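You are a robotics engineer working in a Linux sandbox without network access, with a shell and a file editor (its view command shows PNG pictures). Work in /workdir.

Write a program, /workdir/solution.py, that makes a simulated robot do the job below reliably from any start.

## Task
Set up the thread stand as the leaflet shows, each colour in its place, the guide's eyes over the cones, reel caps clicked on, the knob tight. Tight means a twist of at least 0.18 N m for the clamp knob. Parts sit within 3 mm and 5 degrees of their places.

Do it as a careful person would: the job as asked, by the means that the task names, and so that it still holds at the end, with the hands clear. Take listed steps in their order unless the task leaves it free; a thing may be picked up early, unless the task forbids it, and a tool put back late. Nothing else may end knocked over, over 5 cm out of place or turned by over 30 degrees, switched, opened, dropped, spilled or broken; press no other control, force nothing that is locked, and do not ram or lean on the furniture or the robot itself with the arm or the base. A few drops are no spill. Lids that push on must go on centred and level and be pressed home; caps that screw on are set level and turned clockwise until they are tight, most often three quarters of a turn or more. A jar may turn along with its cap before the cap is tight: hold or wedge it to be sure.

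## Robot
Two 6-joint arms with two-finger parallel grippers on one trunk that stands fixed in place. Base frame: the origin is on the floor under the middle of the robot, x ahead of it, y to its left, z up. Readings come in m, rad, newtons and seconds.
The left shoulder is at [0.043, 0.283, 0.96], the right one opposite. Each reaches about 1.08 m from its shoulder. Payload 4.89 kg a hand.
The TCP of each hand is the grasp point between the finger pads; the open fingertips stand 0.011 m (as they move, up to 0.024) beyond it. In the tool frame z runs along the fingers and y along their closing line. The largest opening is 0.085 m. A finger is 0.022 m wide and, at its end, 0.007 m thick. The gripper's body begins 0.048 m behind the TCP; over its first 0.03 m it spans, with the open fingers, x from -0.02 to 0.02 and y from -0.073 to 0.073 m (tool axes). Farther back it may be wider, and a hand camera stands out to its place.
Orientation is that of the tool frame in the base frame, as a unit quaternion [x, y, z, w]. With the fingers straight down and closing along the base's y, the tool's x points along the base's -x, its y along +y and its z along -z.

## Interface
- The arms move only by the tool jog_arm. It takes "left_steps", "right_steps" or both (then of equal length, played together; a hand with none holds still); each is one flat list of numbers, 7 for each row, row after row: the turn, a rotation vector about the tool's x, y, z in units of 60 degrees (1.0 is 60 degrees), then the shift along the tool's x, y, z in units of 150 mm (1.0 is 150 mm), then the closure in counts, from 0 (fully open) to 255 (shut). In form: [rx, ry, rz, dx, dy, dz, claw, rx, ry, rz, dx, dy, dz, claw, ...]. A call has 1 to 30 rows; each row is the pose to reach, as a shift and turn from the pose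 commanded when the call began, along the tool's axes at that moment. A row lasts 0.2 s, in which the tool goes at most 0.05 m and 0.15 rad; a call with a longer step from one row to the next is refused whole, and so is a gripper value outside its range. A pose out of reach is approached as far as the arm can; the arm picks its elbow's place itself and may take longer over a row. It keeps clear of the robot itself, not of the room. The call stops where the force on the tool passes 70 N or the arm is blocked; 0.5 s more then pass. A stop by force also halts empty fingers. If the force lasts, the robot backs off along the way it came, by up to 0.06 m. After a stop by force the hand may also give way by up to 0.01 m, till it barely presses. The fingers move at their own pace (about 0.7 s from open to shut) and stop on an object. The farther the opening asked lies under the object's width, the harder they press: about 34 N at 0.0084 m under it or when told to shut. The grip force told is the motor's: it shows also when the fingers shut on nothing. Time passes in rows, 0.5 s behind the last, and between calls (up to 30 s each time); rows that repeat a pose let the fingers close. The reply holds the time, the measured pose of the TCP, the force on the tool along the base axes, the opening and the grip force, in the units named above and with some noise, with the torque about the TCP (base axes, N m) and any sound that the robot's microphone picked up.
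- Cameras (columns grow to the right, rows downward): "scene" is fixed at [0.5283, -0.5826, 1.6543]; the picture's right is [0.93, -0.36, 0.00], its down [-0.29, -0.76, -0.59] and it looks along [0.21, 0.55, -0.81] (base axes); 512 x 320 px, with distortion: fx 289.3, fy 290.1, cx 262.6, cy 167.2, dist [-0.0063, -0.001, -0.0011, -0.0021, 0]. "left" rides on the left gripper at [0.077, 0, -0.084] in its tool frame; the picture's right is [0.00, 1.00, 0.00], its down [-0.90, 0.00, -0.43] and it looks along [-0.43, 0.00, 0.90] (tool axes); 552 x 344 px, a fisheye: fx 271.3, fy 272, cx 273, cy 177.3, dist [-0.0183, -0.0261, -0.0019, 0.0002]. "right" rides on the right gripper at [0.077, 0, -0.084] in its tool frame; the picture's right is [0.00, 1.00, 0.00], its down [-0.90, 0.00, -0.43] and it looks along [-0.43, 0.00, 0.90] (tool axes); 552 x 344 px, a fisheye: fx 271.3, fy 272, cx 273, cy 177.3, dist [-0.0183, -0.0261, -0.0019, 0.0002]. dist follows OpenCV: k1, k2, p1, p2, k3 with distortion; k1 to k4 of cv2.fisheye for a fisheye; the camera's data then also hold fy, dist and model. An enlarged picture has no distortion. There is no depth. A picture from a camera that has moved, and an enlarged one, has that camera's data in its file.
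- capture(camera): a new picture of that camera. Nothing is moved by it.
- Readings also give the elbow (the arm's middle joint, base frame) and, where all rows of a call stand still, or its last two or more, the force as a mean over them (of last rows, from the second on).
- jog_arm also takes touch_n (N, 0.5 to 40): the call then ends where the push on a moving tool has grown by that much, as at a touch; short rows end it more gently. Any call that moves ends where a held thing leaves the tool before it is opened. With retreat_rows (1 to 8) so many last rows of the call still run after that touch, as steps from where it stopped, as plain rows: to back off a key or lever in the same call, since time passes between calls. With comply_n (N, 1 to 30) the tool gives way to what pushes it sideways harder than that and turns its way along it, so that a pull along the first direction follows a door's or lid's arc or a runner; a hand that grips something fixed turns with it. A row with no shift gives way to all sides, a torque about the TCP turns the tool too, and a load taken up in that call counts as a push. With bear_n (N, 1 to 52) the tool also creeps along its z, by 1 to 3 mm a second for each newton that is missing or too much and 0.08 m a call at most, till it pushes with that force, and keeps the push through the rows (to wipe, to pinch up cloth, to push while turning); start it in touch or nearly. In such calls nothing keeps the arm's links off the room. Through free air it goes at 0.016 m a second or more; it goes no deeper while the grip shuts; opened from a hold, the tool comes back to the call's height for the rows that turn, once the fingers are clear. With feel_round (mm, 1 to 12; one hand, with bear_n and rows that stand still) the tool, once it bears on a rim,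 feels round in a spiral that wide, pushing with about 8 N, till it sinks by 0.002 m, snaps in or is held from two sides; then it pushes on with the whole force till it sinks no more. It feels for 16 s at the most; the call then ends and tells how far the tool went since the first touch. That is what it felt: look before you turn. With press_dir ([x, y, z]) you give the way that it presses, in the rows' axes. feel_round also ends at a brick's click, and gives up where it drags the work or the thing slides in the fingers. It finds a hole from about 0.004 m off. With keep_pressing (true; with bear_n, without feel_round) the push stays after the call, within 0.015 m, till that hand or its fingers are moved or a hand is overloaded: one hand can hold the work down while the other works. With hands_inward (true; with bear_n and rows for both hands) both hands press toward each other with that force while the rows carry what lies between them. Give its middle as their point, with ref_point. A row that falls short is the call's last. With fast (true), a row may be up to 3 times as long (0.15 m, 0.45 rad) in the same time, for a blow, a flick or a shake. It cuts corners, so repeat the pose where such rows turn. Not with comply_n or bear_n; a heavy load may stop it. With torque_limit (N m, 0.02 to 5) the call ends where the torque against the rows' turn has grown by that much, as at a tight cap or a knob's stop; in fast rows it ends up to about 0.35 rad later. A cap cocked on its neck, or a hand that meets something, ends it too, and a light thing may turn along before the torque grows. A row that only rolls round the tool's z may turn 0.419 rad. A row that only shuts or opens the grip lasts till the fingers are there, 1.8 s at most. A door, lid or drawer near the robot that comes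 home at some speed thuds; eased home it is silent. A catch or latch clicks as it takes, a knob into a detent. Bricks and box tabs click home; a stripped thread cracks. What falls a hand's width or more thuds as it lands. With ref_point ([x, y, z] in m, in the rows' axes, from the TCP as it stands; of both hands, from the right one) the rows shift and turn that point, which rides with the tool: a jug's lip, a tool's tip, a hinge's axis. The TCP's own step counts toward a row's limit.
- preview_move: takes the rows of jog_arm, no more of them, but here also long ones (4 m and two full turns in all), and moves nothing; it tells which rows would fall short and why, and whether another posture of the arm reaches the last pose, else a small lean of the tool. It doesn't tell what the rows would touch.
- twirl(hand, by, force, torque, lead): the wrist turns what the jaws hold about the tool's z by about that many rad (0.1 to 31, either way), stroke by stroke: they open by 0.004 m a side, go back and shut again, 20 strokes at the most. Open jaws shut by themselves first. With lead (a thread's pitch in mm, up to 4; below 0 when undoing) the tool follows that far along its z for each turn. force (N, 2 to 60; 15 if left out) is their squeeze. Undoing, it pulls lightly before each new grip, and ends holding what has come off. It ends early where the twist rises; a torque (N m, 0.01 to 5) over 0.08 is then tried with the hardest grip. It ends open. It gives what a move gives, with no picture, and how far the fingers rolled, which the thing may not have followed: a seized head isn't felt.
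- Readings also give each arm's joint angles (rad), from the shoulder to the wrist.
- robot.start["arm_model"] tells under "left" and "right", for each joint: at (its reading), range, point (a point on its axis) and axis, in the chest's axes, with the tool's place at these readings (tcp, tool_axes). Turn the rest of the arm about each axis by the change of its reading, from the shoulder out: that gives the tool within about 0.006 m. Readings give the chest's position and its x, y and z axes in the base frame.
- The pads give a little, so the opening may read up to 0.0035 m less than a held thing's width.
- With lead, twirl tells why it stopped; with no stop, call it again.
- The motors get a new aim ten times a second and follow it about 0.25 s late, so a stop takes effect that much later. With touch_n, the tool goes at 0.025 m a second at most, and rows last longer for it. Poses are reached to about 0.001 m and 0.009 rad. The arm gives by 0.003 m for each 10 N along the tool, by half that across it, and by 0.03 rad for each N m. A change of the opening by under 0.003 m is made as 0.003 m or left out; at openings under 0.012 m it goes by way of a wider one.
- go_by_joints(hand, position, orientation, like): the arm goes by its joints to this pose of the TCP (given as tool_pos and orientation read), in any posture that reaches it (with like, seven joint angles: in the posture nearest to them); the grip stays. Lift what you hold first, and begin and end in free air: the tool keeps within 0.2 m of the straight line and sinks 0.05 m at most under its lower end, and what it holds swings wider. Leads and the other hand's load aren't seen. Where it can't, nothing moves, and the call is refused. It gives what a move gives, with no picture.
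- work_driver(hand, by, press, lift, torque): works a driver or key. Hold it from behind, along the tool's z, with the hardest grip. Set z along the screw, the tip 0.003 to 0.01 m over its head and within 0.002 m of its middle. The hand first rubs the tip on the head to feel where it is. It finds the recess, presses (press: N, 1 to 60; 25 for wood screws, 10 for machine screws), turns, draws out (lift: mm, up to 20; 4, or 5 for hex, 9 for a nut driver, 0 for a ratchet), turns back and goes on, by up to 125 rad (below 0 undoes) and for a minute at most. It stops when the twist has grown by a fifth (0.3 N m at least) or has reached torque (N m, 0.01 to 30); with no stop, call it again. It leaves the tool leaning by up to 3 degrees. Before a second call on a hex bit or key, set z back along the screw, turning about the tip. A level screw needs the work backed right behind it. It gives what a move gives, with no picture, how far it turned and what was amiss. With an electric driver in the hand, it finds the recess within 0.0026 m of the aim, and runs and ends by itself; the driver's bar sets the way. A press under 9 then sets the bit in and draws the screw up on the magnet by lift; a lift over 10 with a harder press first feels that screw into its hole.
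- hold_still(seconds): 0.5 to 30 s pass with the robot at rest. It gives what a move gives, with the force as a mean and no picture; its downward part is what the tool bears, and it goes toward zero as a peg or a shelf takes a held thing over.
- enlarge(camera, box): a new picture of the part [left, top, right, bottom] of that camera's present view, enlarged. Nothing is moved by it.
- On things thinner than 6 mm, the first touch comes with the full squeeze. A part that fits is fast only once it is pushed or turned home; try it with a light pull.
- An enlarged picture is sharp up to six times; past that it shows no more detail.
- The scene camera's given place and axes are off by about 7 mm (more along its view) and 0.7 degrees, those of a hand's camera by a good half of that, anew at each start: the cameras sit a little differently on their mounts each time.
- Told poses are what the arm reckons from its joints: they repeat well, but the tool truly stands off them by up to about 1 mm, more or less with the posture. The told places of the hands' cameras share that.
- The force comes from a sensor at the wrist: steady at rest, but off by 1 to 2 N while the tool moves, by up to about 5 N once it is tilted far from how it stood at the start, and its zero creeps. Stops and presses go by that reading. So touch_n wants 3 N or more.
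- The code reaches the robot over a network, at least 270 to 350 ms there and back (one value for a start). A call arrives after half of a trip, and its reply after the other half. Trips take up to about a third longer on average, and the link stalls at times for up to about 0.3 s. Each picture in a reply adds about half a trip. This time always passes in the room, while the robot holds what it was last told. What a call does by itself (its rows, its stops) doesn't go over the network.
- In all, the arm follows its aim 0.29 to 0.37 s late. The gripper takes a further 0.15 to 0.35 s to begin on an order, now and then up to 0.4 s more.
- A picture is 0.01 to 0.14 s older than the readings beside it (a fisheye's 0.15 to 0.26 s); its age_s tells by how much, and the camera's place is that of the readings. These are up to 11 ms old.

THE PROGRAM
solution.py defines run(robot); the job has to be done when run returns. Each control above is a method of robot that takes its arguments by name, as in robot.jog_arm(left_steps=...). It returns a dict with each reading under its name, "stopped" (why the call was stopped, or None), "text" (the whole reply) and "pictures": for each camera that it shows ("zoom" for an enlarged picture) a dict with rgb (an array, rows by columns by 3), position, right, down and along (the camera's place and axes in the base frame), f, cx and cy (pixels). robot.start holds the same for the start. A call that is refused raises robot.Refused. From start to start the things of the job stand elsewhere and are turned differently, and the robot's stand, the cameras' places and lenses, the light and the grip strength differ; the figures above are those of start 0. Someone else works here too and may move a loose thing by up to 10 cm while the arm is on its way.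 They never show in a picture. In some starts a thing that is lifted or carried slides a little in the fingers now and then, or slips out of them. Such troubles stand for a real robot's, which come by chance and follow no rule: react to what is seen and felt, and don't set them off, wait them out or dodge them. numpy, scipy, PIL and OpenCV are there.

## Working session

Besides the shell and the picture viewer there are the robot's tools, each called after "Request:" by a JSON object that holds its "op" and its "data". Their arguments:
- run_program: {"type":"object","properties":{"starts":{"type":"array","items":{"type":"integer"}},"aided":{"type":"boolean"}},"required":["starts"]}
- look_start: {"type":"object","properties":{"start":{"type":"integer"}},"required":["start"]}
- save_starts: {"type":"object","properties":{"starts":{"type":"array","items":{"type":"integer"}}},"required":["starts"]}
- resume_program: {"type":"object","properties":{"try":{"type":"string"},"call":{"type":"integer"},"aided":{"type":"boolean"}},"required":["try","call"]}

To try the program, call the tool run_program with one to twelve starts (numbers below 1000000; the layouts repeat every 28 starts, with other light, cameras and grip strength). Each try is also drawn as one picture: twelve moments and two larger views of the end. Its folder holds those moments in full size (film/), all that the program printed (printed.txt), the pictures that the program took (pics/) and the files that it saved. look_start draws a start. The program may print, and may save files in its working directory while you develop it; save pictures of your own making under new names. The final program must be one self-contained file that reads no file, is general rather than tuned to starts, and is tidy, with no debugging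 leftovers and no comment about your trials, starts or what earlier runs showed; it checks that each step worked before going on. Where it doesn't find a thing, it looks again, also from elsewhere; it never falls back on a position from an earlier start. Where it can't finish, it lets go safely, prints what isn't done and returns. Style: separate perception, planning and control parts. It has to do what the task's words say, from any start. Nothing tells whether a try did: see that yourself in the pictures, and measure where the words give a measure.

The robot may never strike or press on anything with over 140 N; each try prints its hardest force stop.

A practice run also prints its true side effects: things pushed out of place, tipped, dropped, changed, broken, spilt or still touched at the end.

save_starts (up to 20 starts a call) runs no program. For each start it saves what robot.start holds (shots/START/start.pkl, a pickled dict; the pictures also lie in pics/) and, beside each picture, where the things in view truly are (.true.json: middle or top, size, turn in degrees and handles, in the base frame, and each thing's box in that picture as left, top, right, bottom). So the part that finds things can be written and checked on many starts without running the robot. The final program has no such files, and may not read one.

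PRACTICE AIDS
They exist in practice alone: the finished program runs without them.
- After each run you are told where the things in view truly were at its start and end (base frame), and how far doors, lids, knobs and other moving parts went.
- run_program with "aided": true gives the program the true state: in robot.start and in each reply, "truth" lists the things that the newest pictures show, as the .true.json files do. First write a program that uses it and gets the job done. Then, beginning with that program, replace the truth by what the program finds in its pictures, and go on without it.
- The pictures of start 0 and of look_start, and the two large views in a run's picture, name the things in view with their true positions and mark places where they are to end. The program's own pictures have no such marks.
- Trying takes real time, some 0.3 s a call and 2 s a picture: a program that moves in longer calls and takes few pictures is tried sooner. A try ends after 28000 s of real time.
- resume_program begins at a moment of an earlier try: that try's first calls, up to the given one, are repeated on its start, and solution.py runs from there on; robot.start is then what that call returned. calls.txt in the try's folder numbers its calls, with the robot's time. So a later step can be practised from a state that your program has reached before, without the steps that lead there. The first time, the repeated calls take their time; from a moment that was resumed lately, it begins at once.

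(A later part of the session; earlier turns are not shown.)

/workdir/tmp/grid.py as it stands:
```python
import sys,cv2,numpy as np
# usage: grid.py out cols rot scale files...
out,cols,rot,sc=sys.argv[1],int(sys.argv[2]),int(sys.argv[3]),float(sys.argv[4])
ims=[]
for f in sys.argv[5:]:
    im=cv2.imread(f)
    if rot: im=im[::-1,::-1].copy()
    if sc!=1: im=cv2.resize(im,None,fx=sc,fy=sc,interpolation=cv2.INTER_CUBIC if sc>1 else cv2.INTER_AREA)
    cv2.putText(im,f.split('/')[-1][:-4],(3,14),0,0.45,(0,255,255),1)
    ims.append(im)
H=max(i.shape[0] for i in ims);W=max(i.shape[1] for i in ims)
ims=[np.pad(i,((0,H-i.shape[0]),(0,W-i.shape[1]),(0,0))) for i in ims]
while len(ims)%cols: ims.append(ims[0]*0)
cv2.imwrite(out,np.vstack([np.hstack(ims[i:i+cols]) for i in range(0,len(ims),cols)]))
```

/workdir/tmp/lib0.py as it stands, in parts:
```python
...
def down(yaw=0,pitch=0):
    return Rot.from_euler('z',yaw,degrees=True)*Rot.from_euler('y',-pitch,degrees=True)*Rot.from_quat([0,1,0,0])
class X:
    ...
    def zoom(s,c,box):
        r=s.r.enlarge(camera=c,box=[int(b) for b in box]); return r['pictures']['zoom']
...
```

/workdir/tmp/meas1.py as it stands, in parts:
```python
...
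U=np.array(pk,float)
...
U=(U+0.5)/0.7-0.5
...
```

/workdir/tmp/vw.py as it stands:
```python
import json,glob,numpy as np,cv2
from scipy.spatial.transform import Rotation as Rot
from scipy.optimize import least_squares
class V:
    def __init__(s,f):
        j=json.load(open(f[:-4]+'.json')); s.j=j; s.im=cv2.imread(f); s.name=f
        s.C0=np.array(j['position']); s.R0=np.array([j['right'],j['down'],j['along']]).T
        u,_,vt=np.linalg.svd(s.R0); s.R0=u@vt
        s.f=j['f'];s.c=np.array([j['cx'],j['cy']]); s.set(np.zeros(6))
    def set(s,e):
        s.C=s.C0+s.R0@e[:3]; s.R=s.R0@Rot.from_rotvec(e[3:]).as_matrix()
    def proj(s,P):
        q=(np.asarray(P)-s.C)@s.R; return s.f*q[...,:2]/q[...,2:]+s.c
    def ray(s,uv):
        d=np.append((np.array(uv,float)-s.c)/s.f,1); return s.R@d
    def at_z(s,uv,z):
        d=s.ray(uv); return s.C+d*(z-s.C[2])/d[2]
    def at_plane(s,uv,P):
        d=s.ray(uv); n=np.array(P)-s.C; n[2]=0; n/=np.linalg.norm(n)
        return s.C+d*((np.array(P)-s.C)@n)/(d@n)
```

Request:
{"op": "run_program", "data": {"starts": [0], "aided": true}}

```text
start 0: the program ran to its end; ended at 53 s after 37 calls; force stops 0; side effects: none; picture: runs/009_start0/film.png
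truly, at the start (base frame, m): thread stand base middle [0.8, 0.034, 0.782], turned -86.0 degrees; cone holder middle [0.802, 0.322, 0.765], turned -60.0 degrees; cone holder middle [0.643, 0.265, 0.765], turned -168.0 degrees; cone holder middle [0.682, 0.366, 0.765], turned -71.0 degrees; red overlock cone middle [0.836, 0.478, 0.796], turned 150.0 degrees; yellow overlock cone middle [0.711, 0.474, 0.796], turned -37.0 degrees; blue overlock cone middle [0.968, 0.331, 0.796], turned 147.0 degrees; green cotton reel middle [0.892, -0.436, 0.767], turned 107.0 degrees; purple cotton reel middle [0.861, -0.333, 0.767], turned 36.0 degrees; pin cushion middle [0.712, -0.306, 0.758], turned -17.0 degrees; guide mast middle [0.848, -0.189, 0.849], turned -104.0 degrees; thread guide middle [0.645, 0.037, 0.747], turned -86.0 degrees; reel cap middle [0.699, -0.418, 0.748], turned 113.0 degrees; reel cap middle [0.851, -0.277, 0.748], turned 162.0 degrees; clamp knob middle [0.944, -0.088, 0.752], turned -18.0 degrees
truly, at the end (base frame, m): thread stand base middle [0.8, 0.104, 0.782], turned -86.0 degrees; cone holder middle [0.802, 0.322, 0.765], turned -60.0 degrees; cone holder middle [0.643, 0.265, 0.765], turned -168.0 degrees; cone holder middle [0.682, 0.366, 0.765], turned -71.0 degrees; red overlock cone middle [0.836, 0.478, 0.796], turned 150.0 degrees; yellow overlock cone middle [0.711, 0.474, 0.796], turned -37.0 degrees; blue overlock cone middle [0.968, 0.331, 0.796], turned 147.0 degrees; green cotton reel middle [0.892, -0.436, 0.767], turned 107.0 degrees; purple cotton reel middle [0.861, -0.333, 0.767], turned 36.0 degrees; pin cushion middle [0.712, -0.306, 0.758], turned -17.0 degrees; guide mast middle [0.848, -0.189, 0.849], turned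 -104.0 degrees; thread guide middle [0.645, 0.037, 0.747], turned -86.0 degrees; reel cap middle [0.699, -0.418, 0.748], turned 113.0 degrees; reel cap middle [0.851, -0.277, 0.748], turned 162.0 degrees; clamp knob middle [0.944, -0.088, 0.752], turned -18.0 degrees; thread stand leaflet middle [1.1, -0.082, 0.873], turned -83.0 degrees
0.0542, 0.9501] [0.001, 1.0, 0.0, 0.0] [0.29, 0.922, 0.0, 0.712, 1.634, 1.571, 0.29]
[0.8171, 0.0541, 0.9503] [0.001, 1.0, -0.001, 0.0] [0.29, 0.922, 0.0, 0.712, 1.634, 1.571, 0.29]
[0.8171, 0.0542, 0.9503] [0.001, 1.0, -0.001, 0.0] [0.29, 0.922, 0.0, 0.712, 1.634, 1.571, 0.29]
move [np.float64(0.8638720000000001), np.float64(0.03848), 0.85] None [0.8631, 0.0385, 0.8499] [0.291, 1.161, 0.0, 0.503, 1.66, 1.571, 0.361]
move [np.float64(0.8638720000000001), np.float64(0.03848), 0.785] None [0.8648, 0.0378, 0.7854] [0.291, 1.204, 0.0, 0.585, 1.794, 1.569, 0.361]
move [np.float64(0.8638720000000001), np.float64(0.03848), 0.785] None [0.864, 0.0385, 0.785] [0.291, 1.199, 0.0, 0.597, 1.803, 1.571, 0.361]
t: 37.3
left_tool_pos: [0.864, 0.0385, 0.785]
left_orientation: [-0.035, 0.999, -0.001, 0.004]
left_contact_force: [1.5, -2.5, 0.8]
left_moment: [-0.19, 0.13, 0.05]
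left_opening: 0.028
left_finger_force: 34.1
left_joint angles: [0.291, 1.199, 0.0, 0.597, 1.803, 1.571, 0.361]
left_elbow: [0.4372, 0.299, 1.114]
right_tool_pos: [0.5048, -0.2435, 1.0729]
right_orientation: [0.0, 1.0, 0.0, 0.0]
right_contact_force: [-0.2, 0.2, -0.4]
right_moment: [-0.04, -0.05, 0.0]
right_opening: 0.0851
right_finger_force: 0.1
right_joint angles: [0.094, -0.063, 0.0, 1.81, 1.749, 1.571, 0.094]
right_elbow: [0.033, -0.4159, 1.3842]
left joints allow a turn about the tool's z of: [3.316, -2.618]
chest position: [0.0, -0.0002, 0.96]
chest axes: [[1.0, 0.0, 0.0], [0.0, 1.0, 0.0001], [0.0, -0.0001, 1.0]]
[0.7, -2.7, 1.9]
move [np.float64(0.8638720000000001), np.float64(0.04848), 0.785] None [0.8633, 0.0467, 0.785] [0.281, 1.19, 0.0, 0.611, 1.799, 1.566, 0.363]
[0.4, -6.2, -0.5] [-0.12, -0.17, 0.32]
move [np.float64(0.8638720000000001), np.float64(0.10848000000000001), 0.785] None [0.8644, 0.1083, 0.7853] [0.215, 1.108, 0.0, 0.78, 1.887, 1.576, 0.293]
[0.4, -9.0, 0.0] [-0.01, 0.04, 0.51]
move [np.float64(0.8638720000000001), np.float64(0.10848000000000001), 0.8] None [0.8636, 0.1111, 0.7955] [0.213, 1.093, 0.0, 0.784, 1.873, 1.578, 0.286]
[-2.0, -1.8, -10.3] [-0.07, -0.08, 0.48]
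move [np.float64(0.8638720000000001), np.float64(0.10848000000000001), 0.785] None [0.8645, 0.1089, 0.7875] [0.211, 1.101, 0.0, 0.785, 1.888, 1.566, 0.272]
move [0.8645, 0.1089, 0.7875] None [0.8643, 0.1082, 0.7894] [0.215, 1.103, 0.0, 0.778, 1.881, 1.574, 0.272]
move [np.float64(0.8638720000000001), np.float64(0.10848000000000001), 0.9] None [0.8636, 0.1089, 0.9005] [0.213, 1.011, 0.0, 0.674, 1.691, 1.573, 0.279]
```

```bash
cd /workdir; R=$(ls -d runs/* | tail -1); head -36 $R/printed.txt
```

```text
move [0.82, 0.05, 0.95] None [0.8197, 0.0502, 0.9498] [0.293, 0.939, 0.0, 0.679, 1.616, 1.571, 0.293]
[0.8197, 0.0506, 0.95] [0.001, 1.0, -0.001, 0.0] [0.293, 0.937, 0.0, 0.684, 1.621, 1.569, 0.293]
[0.8198, 0.0515, 0.9501] [0.001, 1.0, -0.001, 0.0] [0.291, 0.937, 0.0, 0.684, 1.621, 1.569, 0.291]
[0.8198, 0.0515, 0.9502] [0.001, 1.0, -0.001, 0.0] [0.291, 0.937, 0.0, 0.684, 1.621, 1.571, 0.291]
[0.8198, 0.0514, 0.9502] [0.001, 1.0, -0.001, 0.0] [0.291, 0.937, 0.0, 0.684, 1.621, 1.571, 0.291]
[0.8198, 0.0515, 0.9502] [0.001, 1.0, -0.001, 0.0] [0.291, 0.937, 0.0, 0.684, 1.621, 1.571, 0.291]
[0.8202, 0.0522, 0.9501] [0.001, 1.0, -0.001, 0.0] [0.291, 0.935, 0.0, 0.686, 1.621, 1.569, 0.29]
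[0.8202, 0.0522, 0.9501] [0.001, 1.0, -0.001, 0.0] [0.291, 0.935, 0.0, 0.686, 1.621, 1.571, 0.29]
[0.8202, 0.0522, 0.9501] [0.001, 1.0, -0.001, 0.0] [0.291, 0.935, 0.0, 0.686, 1.621, 1.571, 0.29]
[0.8205, 0.0532, 0.95] [0.001, 1.0, -0.001, 0.0] [0.29, 0.935, 0.0, 0.686, 1.621, 1.569, 0.288]
[0.8205, 0.0532, 0.95] [0.001, 1.0, -0.001, 0.0] [0.29, 0.935, 0.0, 0.686, 1.621, 1.571, 0.288]
[0.8205, 0.0532, 0.95] [0.001, 1.0, -0.001, 0.0] [0.29, 0.935, 0.0, 0.686, 1.621, 1.571, 0.288]
[0.8202, 0.0543, 0.9504] [0.0, 1.0, -0.001, 0.0] [0.288, 0.932, 0.0, 0.693, 1.625, 1.569, 0.288]
[0.8202, 0.0541, 0.9501] [0.001, 1.0, -0.001, 0.0] [0.29, 0.932, 0.0, 0.691, 1.625, 1.571, 0.288]
[0.8202, 0.0541, 0.9502] [0.001, 1.0, -0.001, 0.0] [0.288, 0.932, 0.0, 0.691, 1.625, 1.569, 0.288]
[0.8191, 0.0545, 0.9502] [0.001, 1.0, -0.001, 0.0] [0.288, 0.929, 0.0, 0.698, 1.628, 1.571, 0.288]
[0.8191, 0.0544, 0.9501] [0.001, 1.0, -0.001, 0.0] [0.288, 0.929, 0.0, 0.698, 1.628, 1.571, 0.288]
[0.8187, 0.0534, 0.9503] [0.001, 1.0, 0.0, 0.0] [0.29, 0.929, 0.0, 0.698, 1.627, 1.571, 0.29]
[0.8188, 0.0535, 0.9503] [0.001, 1.0, -0.001, 0.0] [0.29, 0.929, 0.0, 0.698, 1.628, 1.569, 0.29]
[0.8179, 0.0536, 0.9502] [0.001, 1.0, -0.001, 0.0] [0.29, 0.925, 0.0, 0.705, 1.63, 1.571, 0.29]
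[0.8179, 0.0536, 0.9502] [0.001, 1.0, -0.001, 0.0] [0.29, 0.925, 0.0, 0.705, 1.63, 1.571, 0.29]
[0.8179, 0.0536, 0.9502] [0.001, 1.0, -0.001, 0.0] [0.29, 0.925, 0.0, 0.705, 1.63, 1.569, 0.29]
[0.817, 0.0542, 0.9501] [0.001, 1.0, 0.0, 0.0] [0.29, 0.922, 0.0, 0.712, 1.634, 1.571, 0.29]
[0.8171, 0.0541, 0.9503] [0.001, 1.0, -0.001, 0.0] [0.29, 0.922, 0.0, 0.712, 1.634, 1.571, 0.29]
[0.8171, 0.0542, 0.9503] [0.001, 1.0, -0.001, 0.0] [0.29, 0.922, 0.0, 0.712, 1.634, 1.571, 0.29]
move [np.float64(0.8638720000000001), np.float64(0.03848), 0.85] None [0.8631, 0.0385, 0.8499] [0.291, 1.161, 0.0, 0.503, 1.66, 1.571, 0.361]
move [np.float64(0.8638720000000001), np.float64(0.03848), 0.785] None [0.8648, 0.0378, 0.7854] [0.291, 1.204, 0.0, 0.585, 1.794, 1.569, 0.361]
move [np.float64(0.8638720000000001), np.float64(0.03848), 0.785] None [0.864, 0.0385, 0.785] [0.291, 1.199, 0.0, 0.597, 1.803, 1.571, 0.361]
t: 37.3
left_tool_pos: [0.864, 0.0385, 0.785]
left_orientation: [-0.035, 0.999, -0.001, 0.004]
left_contact_force: [1.5, -2.5, 0.8]
left_moment: [-0.19, 0.13, 0.05]
left_opening: 0.028
left_finger_force: 34.1
left_joint angles: [0.291, 1.199, 0.0, 0.597, 1.803, 1.571, 0.361]
```

```bash
cd /workdir; cat > tmp/meas3.py <<'E'
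import sys; sys.path.insert(0,'tmp')
from vw import *
np.set_printoptions(precision=4,suppress=True,linewidth=160)
E=np.array([0.00329,0.00441,-0.00645,-0.00323,0.00409,-0.00657])
def load(n,e=E):
    v=V(f'runs/006_start0/pics/{n:03d}_zoom.png'); v.set(e); return v
def un(p,k): # montage px (rotated) -> image px
    return (551-(p[0]-552*(k%3)),551-(p[1]-552*(k//3)))
def prof(v,k,axis,pairs):
    for a,b in pairs:
        A=v.at_plane(un(a,k),axis);B=v.at_plane(un(b,k),axis); print('  r %.4f z %.4f'%(np.linalg.norm(A-B)/2,(A[2]+B[2])/2-0.74),(A+B)[:2]/2)
print('holder');prof(load(6),0,[0.643,0.265,0.76],[((135,415),(447,415)),((136,432),(446,432)),((191,413),(389,413)),((228,243),(360,243)),((228,175),(360,175)),((232,168),(356,168)),((266,168),(320,168)),((273,172),(314,172))])
print('cone');prof(load(12),1,[0.711,0.474,0.8],[((757,453),(927,453)),((752,415),(934,415)),((760,290),(929,290)),((770,170),(921,170)),((782,155),(911,155)),((802,153),(888,153)),((801,104),(890,104)),((817,100),(874,100))])
Z=np.array([0,0,0,0,0,0.])
print('cap');prof(load(75,Z),5,[0.699,-0.418,0.75],[((1269,870),(1456,870)),((1271,882),(1455,882)),((1313,862),(1411,862)),((1311,793),(1413,793)),((1318,784),(1406,784))])
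print('cushion');prof(load(81,Z),0,[0.712,-0.306,0.75],[((130,392),(392,392)),((124,258),(396,258)),((129,228),(390,228)),((147,180),(372,180)),((185,150),(335,150))])
print('reel');prof(load(88,Z),1,[0.892,-0.436,0.77],[((711,447),(906,447)),((710,427),(907,427)),((719,415),(897,415)),((711,280),(905,280)),((710,150),(903,150)),((699,128),(914,128)),((698,104),(915,104)),((777,103),(835,103)),((785,106),(827,106))])
print('knob');prof(load(132,Z),5,[0.944,-0.088,0.75],[((1309,907),(1421,907)),((1267,835),(1463,835)),((1266,777),(1464,777))])
print('mast');prof(load(118,Z),3,[0.848,-0.189,0.94],[((237,775),(277,775)),((237,706),(277,706)),((246,696),(268,696)),((215,780),(299,780)),((216,860),(298,860)),((198,862),(316,862))])
print('base')
o=np.array([0.79928,0.0326,0.74]);R=Rot.from_euler('z',-1.50395).as_matrix()
F=sorted(glob.glob('runs/008_start0/pics/*zoom.png'))[:8]; vs=[V(f) for f in F]
for v in vs: v.set(E)
def tri(vu):
    A=np.zeros((3,3));b=np.zeros(3)
    for v,u in vu:
        d=v.ray(u);d/=np.linalg.norm(d);M=np.eye(3)-np.outer(d,d);A+=M;b+=M@v.C
    return np.linalg.solve(A,b)
exec(open('tmp/meas1.py').read().split('# rough')[1].split('\n',1)[1].split("cv2.imwrite")[0])
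for k in range(5):
    P=tri([(vs[i],U[i,k]) for i in range(8) if (i,k) not in((3,2),(5,0),(5,3))]); print((P-o)@R)
for name,pts in dict(s00=[(43,0,(247,57)),(49,1,(800,233))],s01=[(43,0,(311,55)),(49,1,(899,229))],s10=[(43,0,(248,97)),(49,1,(802,274))],s11=[(43,0,(312,95))]).items():
    print(name,[((load(n).at_z(un(p,k),z)-o)@R) for n,k,p in pts for z in(0.78,0.785)])
print('sock outer',[((load(49).at_z(un(p,1),z)-o)@R) for p,z in(((769,220),0.782),((928,214),0.782),((772,418),0.753),((935,412),0.753))])
print('ring',[((load(37).at_z(un(p,5),0.76)-o)@R) for p in((1459,890),(1518,890),(1489,861),(1489,920))])
v=load(61);print('guide hole',[v.at_z(un(p,3),0.754) for p in((248,818),(326,814),(251,869),(328,865))]); print('edges',[v.at_z(un(p,3),0.754) for p in((286,783),(292,900))])
v=load(55);G=v.at_z(un((1383,237),2),0.754);print('guide',[(v.at_z(un(p,2),z)-G)@R for p,z in(((1174,233),.754),((1176,268),.754),((1589,209),.754),((1591,243),.754),((1214,346),.747),((1388,335),.747),((1563,325),.747),((1377,335),.747))])
v=load(68);print('eye z',v.at_plane(un((851,906),4),load(55).at_z(un((1388,335),2),.747)))
E
python3 tmp/meas3.py
```

```text
holder
  r 0.0283 z 0.0013 [0.643  0.2643]
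  r 0.0283 z -0.0023 [0.643  0.2642]
  r 0.0179 z 0.0017 [0.643  0.2644]
  r 0.0113 z 0.0353 [0.643  0.2641]
  r 0.0110 z 0.0477 [0.643  0.2643]
  r 0.0103 z 0.0489 [0.643  0.2643]
  r 0.0045 z 0.0489 [0.643  0.2645]
  r 0.0034 z 0.0482 [0.643  0.2644]
cone
  r 0.0276 z -0.0049 [0.711  0.4726]
  r 0.0289 z 0.0098 [0.711  0.4724]
  r 0.0251 z 0.0541 [0.711  0.4725]
  r 0.0212 z 0.0916 [0.711  0.4726]
  r 0.0179 z 0.0960 [0.711  0.4724]
  r 0.0120 z 0.0966 [0.711  0.4728]
  r 0.0121 z 0.1105 [0.711  0.4729]
  r 0.0077 z 0.1116 [0.711  0.4729]
cap
  r 0.0141 z 0.0017 [ 0.699  -0.4162]
  r 0.0140 z -0.0004 [ 0.699  -0.4162]
  r 0.0074 z 0.0030 [ 0.699  -0.4161]
  r 0.0075 z 0.0144 [ 0.699  -0.4162]
  r 0.0065 z 0.0159 [ 0.699  -0.4162]
cushion
  r 0.0204 z -0.0024 [ 0.712  -0.3041]
  r 0.0202 z 0.0205 [ 0.712  -0.3041]
  r 0.0192 z 0.0254 [ 0.712 -0.304]
  r 0.0163 z 0.0330 [ 0.712  -0.3041]
  r 0.0108 z 0.0376 [ 0.712  -0.3042]
reel
  r 0.0153 z -0.0018 [ 0.892  -0.4339]
  r 0.0154 z 0.0018 [ 0.892  -0.4339]
  r 0.0138 z 0.0040 [ 0.892  -0.4338]
  r 0.0144 z 0.0272 [ 0.892  -0.4339]
  r 0.0138 z 0.0478 [ 0.892  -0.4338]
  r 0.0153 z 0.0511 [ 0.892  -0.4338]
  r 0.0153 z 0.0547 [ 0.892  -0.4339]
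  r 0.0041 z 0.0548 [ 0.892  -0.4338]
  r 0.0030 z 0.0544 [ 0.892  -0.4338]
knob
  r 0.0086 z -0.0012 [ 0.9449 -0.0861]
  r 0.0145 z 0.0123 [ 0.9449 -0.0861]
  r 0.0143 z 0.0226 [ 0.9448 -0.0862]
mast
  r 0.0030 z 0.1992 [ 0.848  -0.1869]
  r 0.0029 z 0.2098 [ 0.848 -0.187]
  r 0.0016 z 0.2113 [ 0.848 -0.187]
  r 0.0063 z 0.1984 [ 0.848  -0.1869]
  r 0.0062 z 0.1856 [ 0.848  -0.1869]
  r 0.0090 z 0.1853 [ 0.848  -0.1869]
base
[-0.0906  0.0072  0.0826]
[-0.0003  0.0074  0.0821]
[0.0896 0.0068 0.0828]
[-0.1008 -0.0527  0.0785]
[-0.0454 -0.0527  0.0782]
s00 [array([-0.0084,  0.0644,  0.04  ]), array([-0.0084,  0.0624,  0.045 ]), array([-0.0089,  0.0653,  0.04  ]), array([-0.0092,  0.059 ,  0.045 ])]
s01 [array([0.0081, 0.064 , 0.04  ]), array([0.0078, 0.062 , 0.045 ]), array([0.0078, 0.0654, 0.04  ]), array([0.0071, 0.0592, 0.045 ])]
s10 [array([-0.0088,  0.0535,  0.04  ]), array([-0.0088,  0.0517,  0.045 ]), array([-0.0091,  0.0546,  0.04  ]), array([-0.0094,  0.0487,  0.045 ])]
s11 [array([0.0076, 0.0531, 0.04  ]), array([0.0074, 0.0512, 0.045 ])]
sock outer [array([-0.0141,  0.0666,  0.042 ]), array([0.0128, 0.0667, 0.042 ]), array([-0.0147,  0.0486,  0.013 ]), array([0.0133, 0.0484, 0.013 ])]
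ring [array([ 0.0606, -0.0484,  0.02  ]), array([ 0.1103, -0.0514,  0.02  ]), array([ 0.0889, -0.0255,  0.02  ]), array([ 0.0829, -0.0744,  0.02  ])]
guide hole [array([0.6702, 0.0438, 0.754 ]), array([0.6708, 0.0321, 0.754 ]), array([0.6625, 0.0434, 0.754 ]), array([0.6631, 0.0318, 0.754 ])]
edges [array([0.6754, 0.0381, 0.754 ]), array([0.6579, 0.0372, 0.754 ])]
guide [array([-0.1043,  0.0085,  0.    ]), array([-0.1045, -0.009 ,  0.    ]), array([0.104 , 0.0075, 0.    ]), array([ 0.104 , -0.0095,  0.    ]), array([-0.0904, -0.0502, -0.007 ]), array([-0.0005, -0.0501, -0.007 ]), array([ 0.0901, -0.0507, -0.007 ]), array([-0.0061, -0.0498, -0.007 ])]
eye z [0.6166 0.0349 0.7472]
```

```bash
cd /workdir; cat tmp/lib0.py > solution.py; cat >> solution.py <<'E'
def run(robot):
    x=X(robot); aim={h:(np.array(robot.start[h+'_tool_pos']),Rot.from_quat(robot.start[h+'_orientation'])) for h in('left','right')}
    def go(**T):
        D={h:(aim[h][1].inv().apply(np.array(p)-aim[h][0]),(aim[h][1].inv()*R).as_rotvec()) for h,(p,R) in T.items()}
        n=int(max(max(1,np.ceil(np.linalg.norm(d)/0.048),np.ceil(np.linalg.norm(rv)/0.145)) for d,rv in D.values()))
        k={h+'_steps':[float(v) for i in list(range(1,n+1))+[n] for v in list(rv*i/n/np.radians(60))+list(d*i/n/0.15)+[0]] for h,(d,rv) in D.items()}
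        r=robot.jog_arm(**k)
        for h,(p,R) in T.items():
            aim[h]=(np.array(p),R); print(h,np.round(1000*(np.array(r[h+'_tool_pos'])-p),1),np.round(1000*(Rot.from_quat(r[h+'_orientation'])*R.inv()).as_rotvec()))
    R=down(0,14)
    def sp(y): return (np.array([0.56,y,1.25])-R.apply([0.077,0,-0.084]),R)
    for yl,yr in((0.42,-0.14),(0.14,-0.42)):
        go(left=sp(yl),right=sp(yr))
        for h in('left','right'): x.zoom(h,[103,0,443,340])
    B=np.array([t for t in robot.start['truth'] if t['name']=='thread stand base'][0]['centre'])
    go(right=(np.array([0.45,-0.5,1.1]),down()))
    h='left'
    for yaw,pitch in((-60,15),(-140,-25),(-60,15),(20,15),(100,-25)):
        R=down(yaw,pitch); along=R.apply([-0.43,0,0.903]); dn=R.apply([-0.903,0,-0.43])
        cam=B-along*0.36+dn*0.06; go(left=(cam-R.apply([0.077,0,-0.084]),R))
        if len(aim)==2: aim['x']=0; continue
        x.zoom(h,[143,0,403,260])
E
```

```text
(no output)
```

Request:
{"op": "run_program", "data": {"starts": [1,2,3,8], "aided": true}}

```text
start 1: the program ran to its end; ended at 26 s after 16 calls; force stops 0; side effects: none; picture: runs/010_start1/film.png
truly, at the start (base frame, m): thread stand base middle [0.885, 0.073, 0.782], turned 97.0 degrees; cone holder middle [0.621, 0.248, 0.765], turned 75.0 degrees; cone holder middle [0.711, 0.326, 0.765], turned -150.0 degrees; cone holder middle [0.93, 0.322, 0.765], turned -98.0 degrees; red overlock cone middle [0.779, 0.451, 0.796], turned -22.0 degrees; yellow overlock cone middle [0.883, 0.43, 0.796], turned 147.0 degrees; blue overlock cone middle [0.642, 0.498, 0.796], turned 35.0 degrees; green cotton reel middle [0.814, -0.265, 0.767], turned 126.0 degrees; purple cotton reel middle [0.748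, -0.467, 0.767], turned -134.0 degrees; pin cushion middle [0.645, -0.24, 0.758], turned 35.0 degrees; guide mast middle [0.828, -0.165, 0.849], turned -114.0 degrees; thread guide middle [0.665, 0.053, 0.747], turned -62.0 degrees; reel cap middle [0.964, -0.31, 0.748], turned 78.0 degrees; reel cap middle [0.906, -0.302, 0.748], turned -65.0 degrees; clamp knob middle [0.665, -0.329, 0.752], turned -83.0 degrees; mast block middle [0.828, -0.165, 0.756], turned -114.0 degrees
truly, at the end (base frame, m): thread stand base middle [0.885, 0.073, 0.782], turned 97.0 degrees; cone holder middle [0.621, 0.248, 0.765], turned 75.0 degrees; cone holder middle [0.711, 0.326, 0.765], turned -150.0 degrees; cone holder middle [0.93, 0.322, 0.765], turned -98.0 degrees; red overlock cone middle [0.779, 0.451, 0.796], turned -22.0 degrees; yellow overlock cone middle [0.883, 0.43, 0.796], turned 147.0 degrees; blue overlock cone middle [0.642, 0.498, 0.796], turned 35.0 degrees; green cotton reel middle [0.814, -0.265, 0.767], turned 126.0 degrees; purple cotton reel middle [0.748, -0.467, 0.767], turned -134.0 degrees; pin cushion middle [0.645, -0.24, 0.758], turned 35.0 degrees; guide mast middle [0.828, -0.165, 0.849], turned -114.0 degrees; thread guide middle [0.665, 0.053, 0.747], turned -62.0 degrees; reel cap middle [0.964, -0.31, 0.748], turned 78.0 degrees; reel cap middle [0.906, -0.302, 0.748], turned -65.0 degrees; clamp knob middle [0.665, -0.329, 0.752], turned -83.0 degrees; thread stand leaflet middle [1.121, 0.118, 0.873], turned -86.0 degrees
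left [-0.3  0.1  0.4] [ 2.  4. -4.]
right [-0.  -0.1  0.1] [-2. -2. -0.]
left [-0.2 -0.3 -0.4] [-2. -0. -0.]
right [-0.5 -0.6 -0.2] [ 0. -2.  0.]
right [-0.5  0.4 -0.2] [ 6. -4.  2.]
left [ 0.2  0.4 -0.7] [-2.  4.  3.]
left [-0.1 -0.7  0. ] [ 4.  0. -1.]
left [-0.2 -0.1  0.2] [ 0. -0. -1.]
left [-0.2  0.3 -0.4] [-3. -2. -1.]
left [-0.5  0.3 -0.2] [ 2. -2. -0.]

start 2: the program ran to its end; ended at 29 s after 16 calls; force stops 0; side effects: none; picture: runs/010_start2/film.png
truly, at the start (base frame, m): thread stand base middle [0.763, 0.014, 0.782], turned 89.0 degrees; cone holder middle [0.705, 0.211, 0.765], turned -135.0 degrees; cone holder middle [0.905, 0.229, 0.765], turned -68.0 degrees; cone holder middle [0.696, 0.352, 0.765], turned 123.0 degrees; red overlock cone middle [0.838, 0.442, 0.796], turned 156.0 degrees; yellow overlock cone middle [0.962, 0.052, 0.796], turned 18.0 degrees; blue overlock cone middle [1.008, 0.245, 0.796], turned 133.0 degrees; green cotton reel middle [0.912, -0.094, 0.767], turned -107.0 degrees; purple cotton reel middle [0.959, -0.18, 0.767], turned -93.0 degrees; pin cushion middle [0.949, -0.435, 0.758], turned 96.0 degrees; guide mast middle [0.867, -0.276, 0.849], turned -100.0 degrees; thread guide middle [0.612, -0.034, 0.747], turned 94.0 degrees; reel cap middle [0.888, -0.405, 0.748], turned 154.0 degrees; reel cap middle [0.787, -0.214, 0.748], turned -114.0 degrees; clamp knob middle [0.741, -0.313, 0.752], turned 16.0 degrees; mast block middle [0.867, -0.276, 0.756], turned -100.0 degrees
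truly, at the end (base frame, m): thread stand base middle [0.763, 0.014, 0.782], turned 89.0 degrees; cone holder middle [0.705, 0.211, 0.765], turned -135.0 degrees; cone holder middle [0.905, 0.229, 0.765], turned -68.0 degrees; cone holder middle [0.696, 0.352, 0.765], turned 123.0 degrees; red overlock cone middle [0.838, 0.442, 0.796], turned 156.0 degrees; yellow overlock cone middle [0.962, 0.052, 0.796], turned 18.0 degrees; blue overlock cone middle [1.008, 0.245, 0.796], turned 133.0 degrees; green cotton reel middle [0.912, -0.094, 0.767], turned -107.0 degrees; purple cotton reel middle [0.959, -0.18, 0.767], turned -93.0 degrees; pin cushion middle [0.949, -0.435, 0.758], turned 96.0 degrees; guide mast middle [0.867, -0.276, 0.849], turned -100.0 degrees; thread guide middle [0.612, -0.034, 0.747], turned 94.0 degrees; reel cap middle [0.888, -0.405, 0.748], turned 154.0 degrees; reel cap middle [0.787, -0.214, 0.748], turned -114.0 degrees; clamp knob middle [0.741, -0.313, 0.752], turned 16.0 degrees
left [-0.4  0.2 -0.1] [ 0.  2. -4.]
right [-0.4  0.2  0.2] [1. 2. 6.]
left [-0.4  0.1  0.2] [ 0. -2. -2.]
right [0.1 0.2 0.2] [3. 2. 4.]
right [0.2 0.4 0.1] [-2. -2.  4.]
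left [-0.3 -0.1 -0.5] [ 4. -2.  2.]
left [ 0.1 -0.4  0.3] [-1.  3. -2.]
left [0.  0.2 0.2] [-2.  1.  3.]
left [-0.3 -0.1 -0.3] [0. 1. 4.]
left [-0.1 -0.1  0.1] [ 2. -2. -0.]

start 3: the program ran to its end; ended at 28 s after 16 calls; force stops 0; side effects: none; picture: runs/010_start3/film.png
truly, at the start (base frame, m): thread stand base middle [0.86, -0.023, 0.782], turned -97.0 degrees; cone holder middle [0.894, 0.191, 0.765], turned 116.0 degrees; cone holder middle [0.822, 0.517, 0.765], turned 62.0 degrees; cone holder middle [0.967, 0.333, 0.765], turned 78.0 degrees; red overlock cone middle [0.685, 0.311, 0.796], turned 118.0 degrees; yellow overlock cone middle [0.941, 0.47, 0.796], turned 138.0 degrees; blue overlock cone middle [0.712, 0.438, 0.796], turned 13.0 degrees; green cotton reel middle [0.646, -0.077, 0.767], turned -131.0 degrees; purple cotton reel middle [0.609, -0.321, 0.767], turned -154.0 degrees; pin cushion middle [0.824, -0.463, 0.758], turned 91.0 degrees; guide mast middle [0.834, -0.267, 0.849], turned -116.0 degrees; thread guide middle [0.663, 0.068, 0.747], turned -55.0 degrees; reel cap middle [0.736, -0.29, 0.748], turned -50.0 degrees; reel cap middle [0.728, -0.21, 0.748], turned -100.0 degrees; clamp knob middle [0.639, -0.232, 0.752], turned -105.0 degrees; mast block middle [0.834, -0.267, 0.756], turned -116.0 degrees
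truly, at the end (base frame, m): thread stand base middle [0.86, -0.023, 0.782], turned -97.0 degrees; cone holder middle [0.894, 0.191, 0.765], turned 116.0 degrees; cone holder middle [0.822, 0.517, 0.765], turned 62.0 degrees; cone holder middle [0.967, 0.333, 0.765], turned 78.0 degrees; red overlock cone middle [0.685, 0.311, 0.796], turned 118.0 degrees; yellow overlock cone middle [0.941, 0.47, 0.796], turned 138.0 degrees; blue overlock cone middle [0.712, 0.438, 0.796], turned 13.0 degrees; green cotton reel middle [0.646, -0.077, 0.767], turned -131.0 degrees; purple cotton reel middle [0.609, -0.321, 0.767], turned -154.0 degrees; pin cushion middle [0.824, -0.463, 0.758], turned 91.0 degrees; guide mast middle [0.834, -0.267, 0.849], turned -116.0 degrees; thread guide middle [0.663, 0.068, 0.747], turned -55.0 degrees; reel cap middle [0.736, -0.29, 0.748], turned -50.0 degrees; reel cap middle [0.728, -0.21, 0.748], turned -100.0 degrees; clamp knob middle [0.639, -0.232, 0.752], turned -105.0 degrees; thread stand leaflet middle [1.148, 0.098, 0.873], turned -86.0 degrees
left [ 0.2  0.1 -0. ] [-0. -2.  4.]
right [-0.3 -0.2  0.1] [-2. -0. -2.]
left [-0.  -0.6 -0.2] [ 1. -2.  4.]
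right [ 0.1  0.  -0. ] [ 0. -0. -2.]
right [-0.4  0.5 -0.2] [ 2. -6.  2.]
left [-0.1  0.  -0.1] [-0.  3.  1.]
left [-0.3  0.   0. ] [ 2.  2. -2.]
left [-0.3  0.2 -0.3] [ 4. -2.  0.]
left [-0.3  0.5 -0.7] [0. 1. 2.]
left [-0.4  0.5  0.3] [-0.  6.  1.]

start 8: the program ran to its end; ended at 27 s after 16 calls; force stops 0; side effects: none; picture: runs/010_start8/film.png
truly, at the start (base frame, m): thread stand base middle [0.85, 0.023, 0.782], turned -176.0 degrees; cone holder middle [0.638, 0.186, 0.765], turned 148.0 degrees; cone holder middle [0.746, 0.2, 0.765], turned -158.0 degrees; cone holder middle [0.955, 0.288, 0.765], turned 106.0 degrees; red overlock cone middle [0.721, 0.314, 0.796], turned 68.0 degrees; yellow overlock cone middle [0.987, 0.411, 0.796], turned -113.0 degrees; blue overlock cone middle [0.845, 0.176, 0.796], turned -53.0 degrees; green cotton reel middle [0.782, -0.419, 0.767], turned 170.0 degrees; purple cotton reel middle [0.742, -0.272, 0.767], turned 169.0 degrees; pin cushion middle [0.706, -0.135, 0.758], turned -101.0 degrees; guide mast middle [0.965, -0.233, 0.849], turned -123.0 degrees; thread guide middle [0.627, 0.025, 0.747], turned -92.0 degrees; reel cap middle [0.676, -0.29, 0.748], turned 172.0 degrees; reel cap middle [0.636, -0.158, 0.748], turned -92.0 degrees; clamp knob middle [0.626, -0.275, 0.752], turned -101.0 degrees
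truly, at the end (base frame, m): thread stand base middle [0.85, 0.023, 0.782], turned -176.0 degrees; cone holder middle [0.638, 0.186, 0.765], turned 148.0 degrees; cone holder middle [0.746, 0.2, 0.765], turned -158.0 degrees; cone holder middle [0.955, 0.288, 0.765], turned 106.0 degrees; red overlock cone middle [0.721, 0.314, 0.796], turned 68.0 degrees; yellow overlock cone middle [0.987, 0.411, 0.796], turned -113.0 degrees; blue overlock cone middle [0.845, 0.176, 0.796], turned -53.0 degrees; green cotton reel middle [0.782, -0.419, 0.767], turned 170.0 degrees; purple cotton reel middle [0.742, -0.272, 0.767], turned 169.0 degrees; pin cushion middle [0.706, -0.135, 0.758], turned -101.0 degrees; guide mast middle [0.965, -0.233, 0.849], turned -123.0 degrees; thread guide middle [0.627, 0.025, 0.747], turned -92.0 degrees; reel cap middle [0.676, -0.29, 0.748], turned 172.0 degrees; reel cap middle [0.636, -0.158, 0.748], turned -92.0 degrees; clamp knob middle [0.626, -0.275, 0.752], turned -101.0 degrees; thread stand leaflet middle [1.145, 0.036, 0.873], turned -90.0 degrees
left [-0.1  0.4  0.5] [-2. -0. -2.]
right [ 0.3  0.6 -0.1] [-2.  4. -2.]
left [-0.7  0.   0.7] [-2.  2. -2.]
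right [-0.3 -0.5  0.4] [ 0.  2. -2.]
right [-0.5  0.3 -0.3] [ 4. -4.  0.]
left [-0.3  0.5  0. ] [-1.  5. -1.]
left [-0.2  0.3  0.2] [-5.  1.  2.]
left [-0.3  0.2  0.5] [ 0. -0. -1.]
left [-0.4  0.6  0.4] [-1.  1. -1.]
left [-0.1  0.5  0. ] [-1.  1. -1.]
```

```bash
cd /workdir; ls runs; R=$(ls -d runs/* | tail -1); cat $R/printed.txt; python3 tmp/grid.py tmp/g.png 4 1 0.75 $(ls -d runs/* | tail -2 | while read r; do ls $r/pics/*zoom.png; done)
```

```text
002_start1
004_start0
005_start0
006_start0
007_start0
008_start0
009_start0
010_start1
010_start2
010_start3
010_start8
left [-0.1  0.4  0.5] [-2. -0. -2.]
right [ 0.3  0.6 -0.1] [-2.  4. -2.]
left [-0.7  0.   0.7] [-2.  2. -2.]
right [-0.3 -0.5  0.4] [ 0.  2. -2.]
right [-0.5  0.3 -0.3] [ 4. -4.  0.]
left [-0.3  0.5  0. ] [-1.  5. -1.]
left [-0.2  0.3  0.2] [-5.  1.  2.]
left [-0.3  0.2  0.5] [ 0. -0. -1.]
left [-0.4  0.6  0.4] [-1.  1. -1.]
left [-0.1  0.5  0. ] [-1.  1. -1.]
```

View /workdir/tmp/g.png

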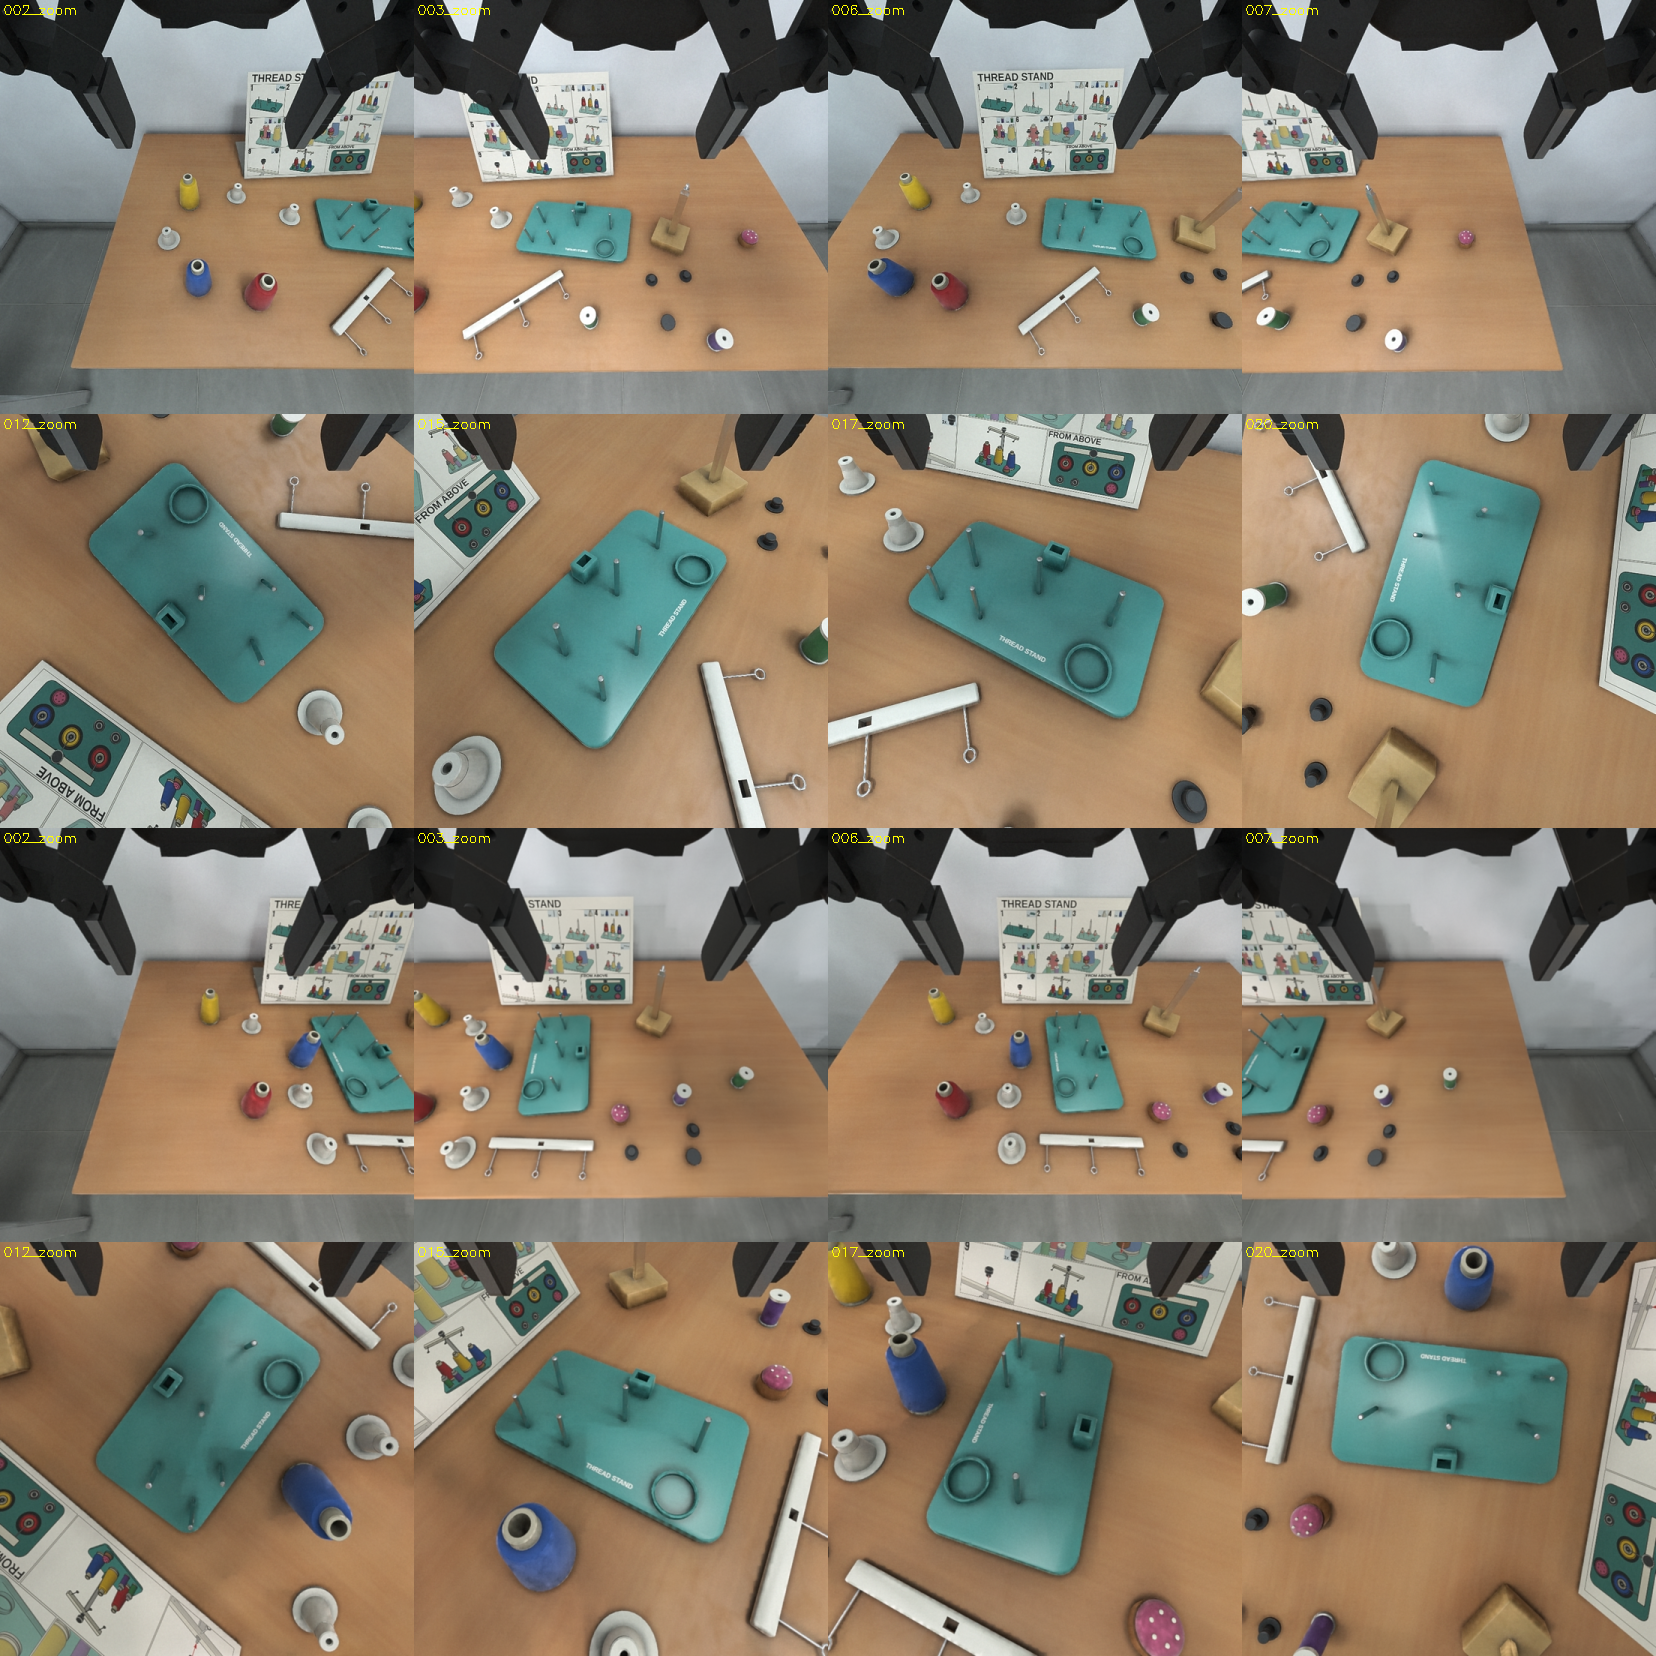

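```bash
cd /workdir; sed -i 's/; print(h,np.round.*$//' solution.py
```

```text
(no output)
```

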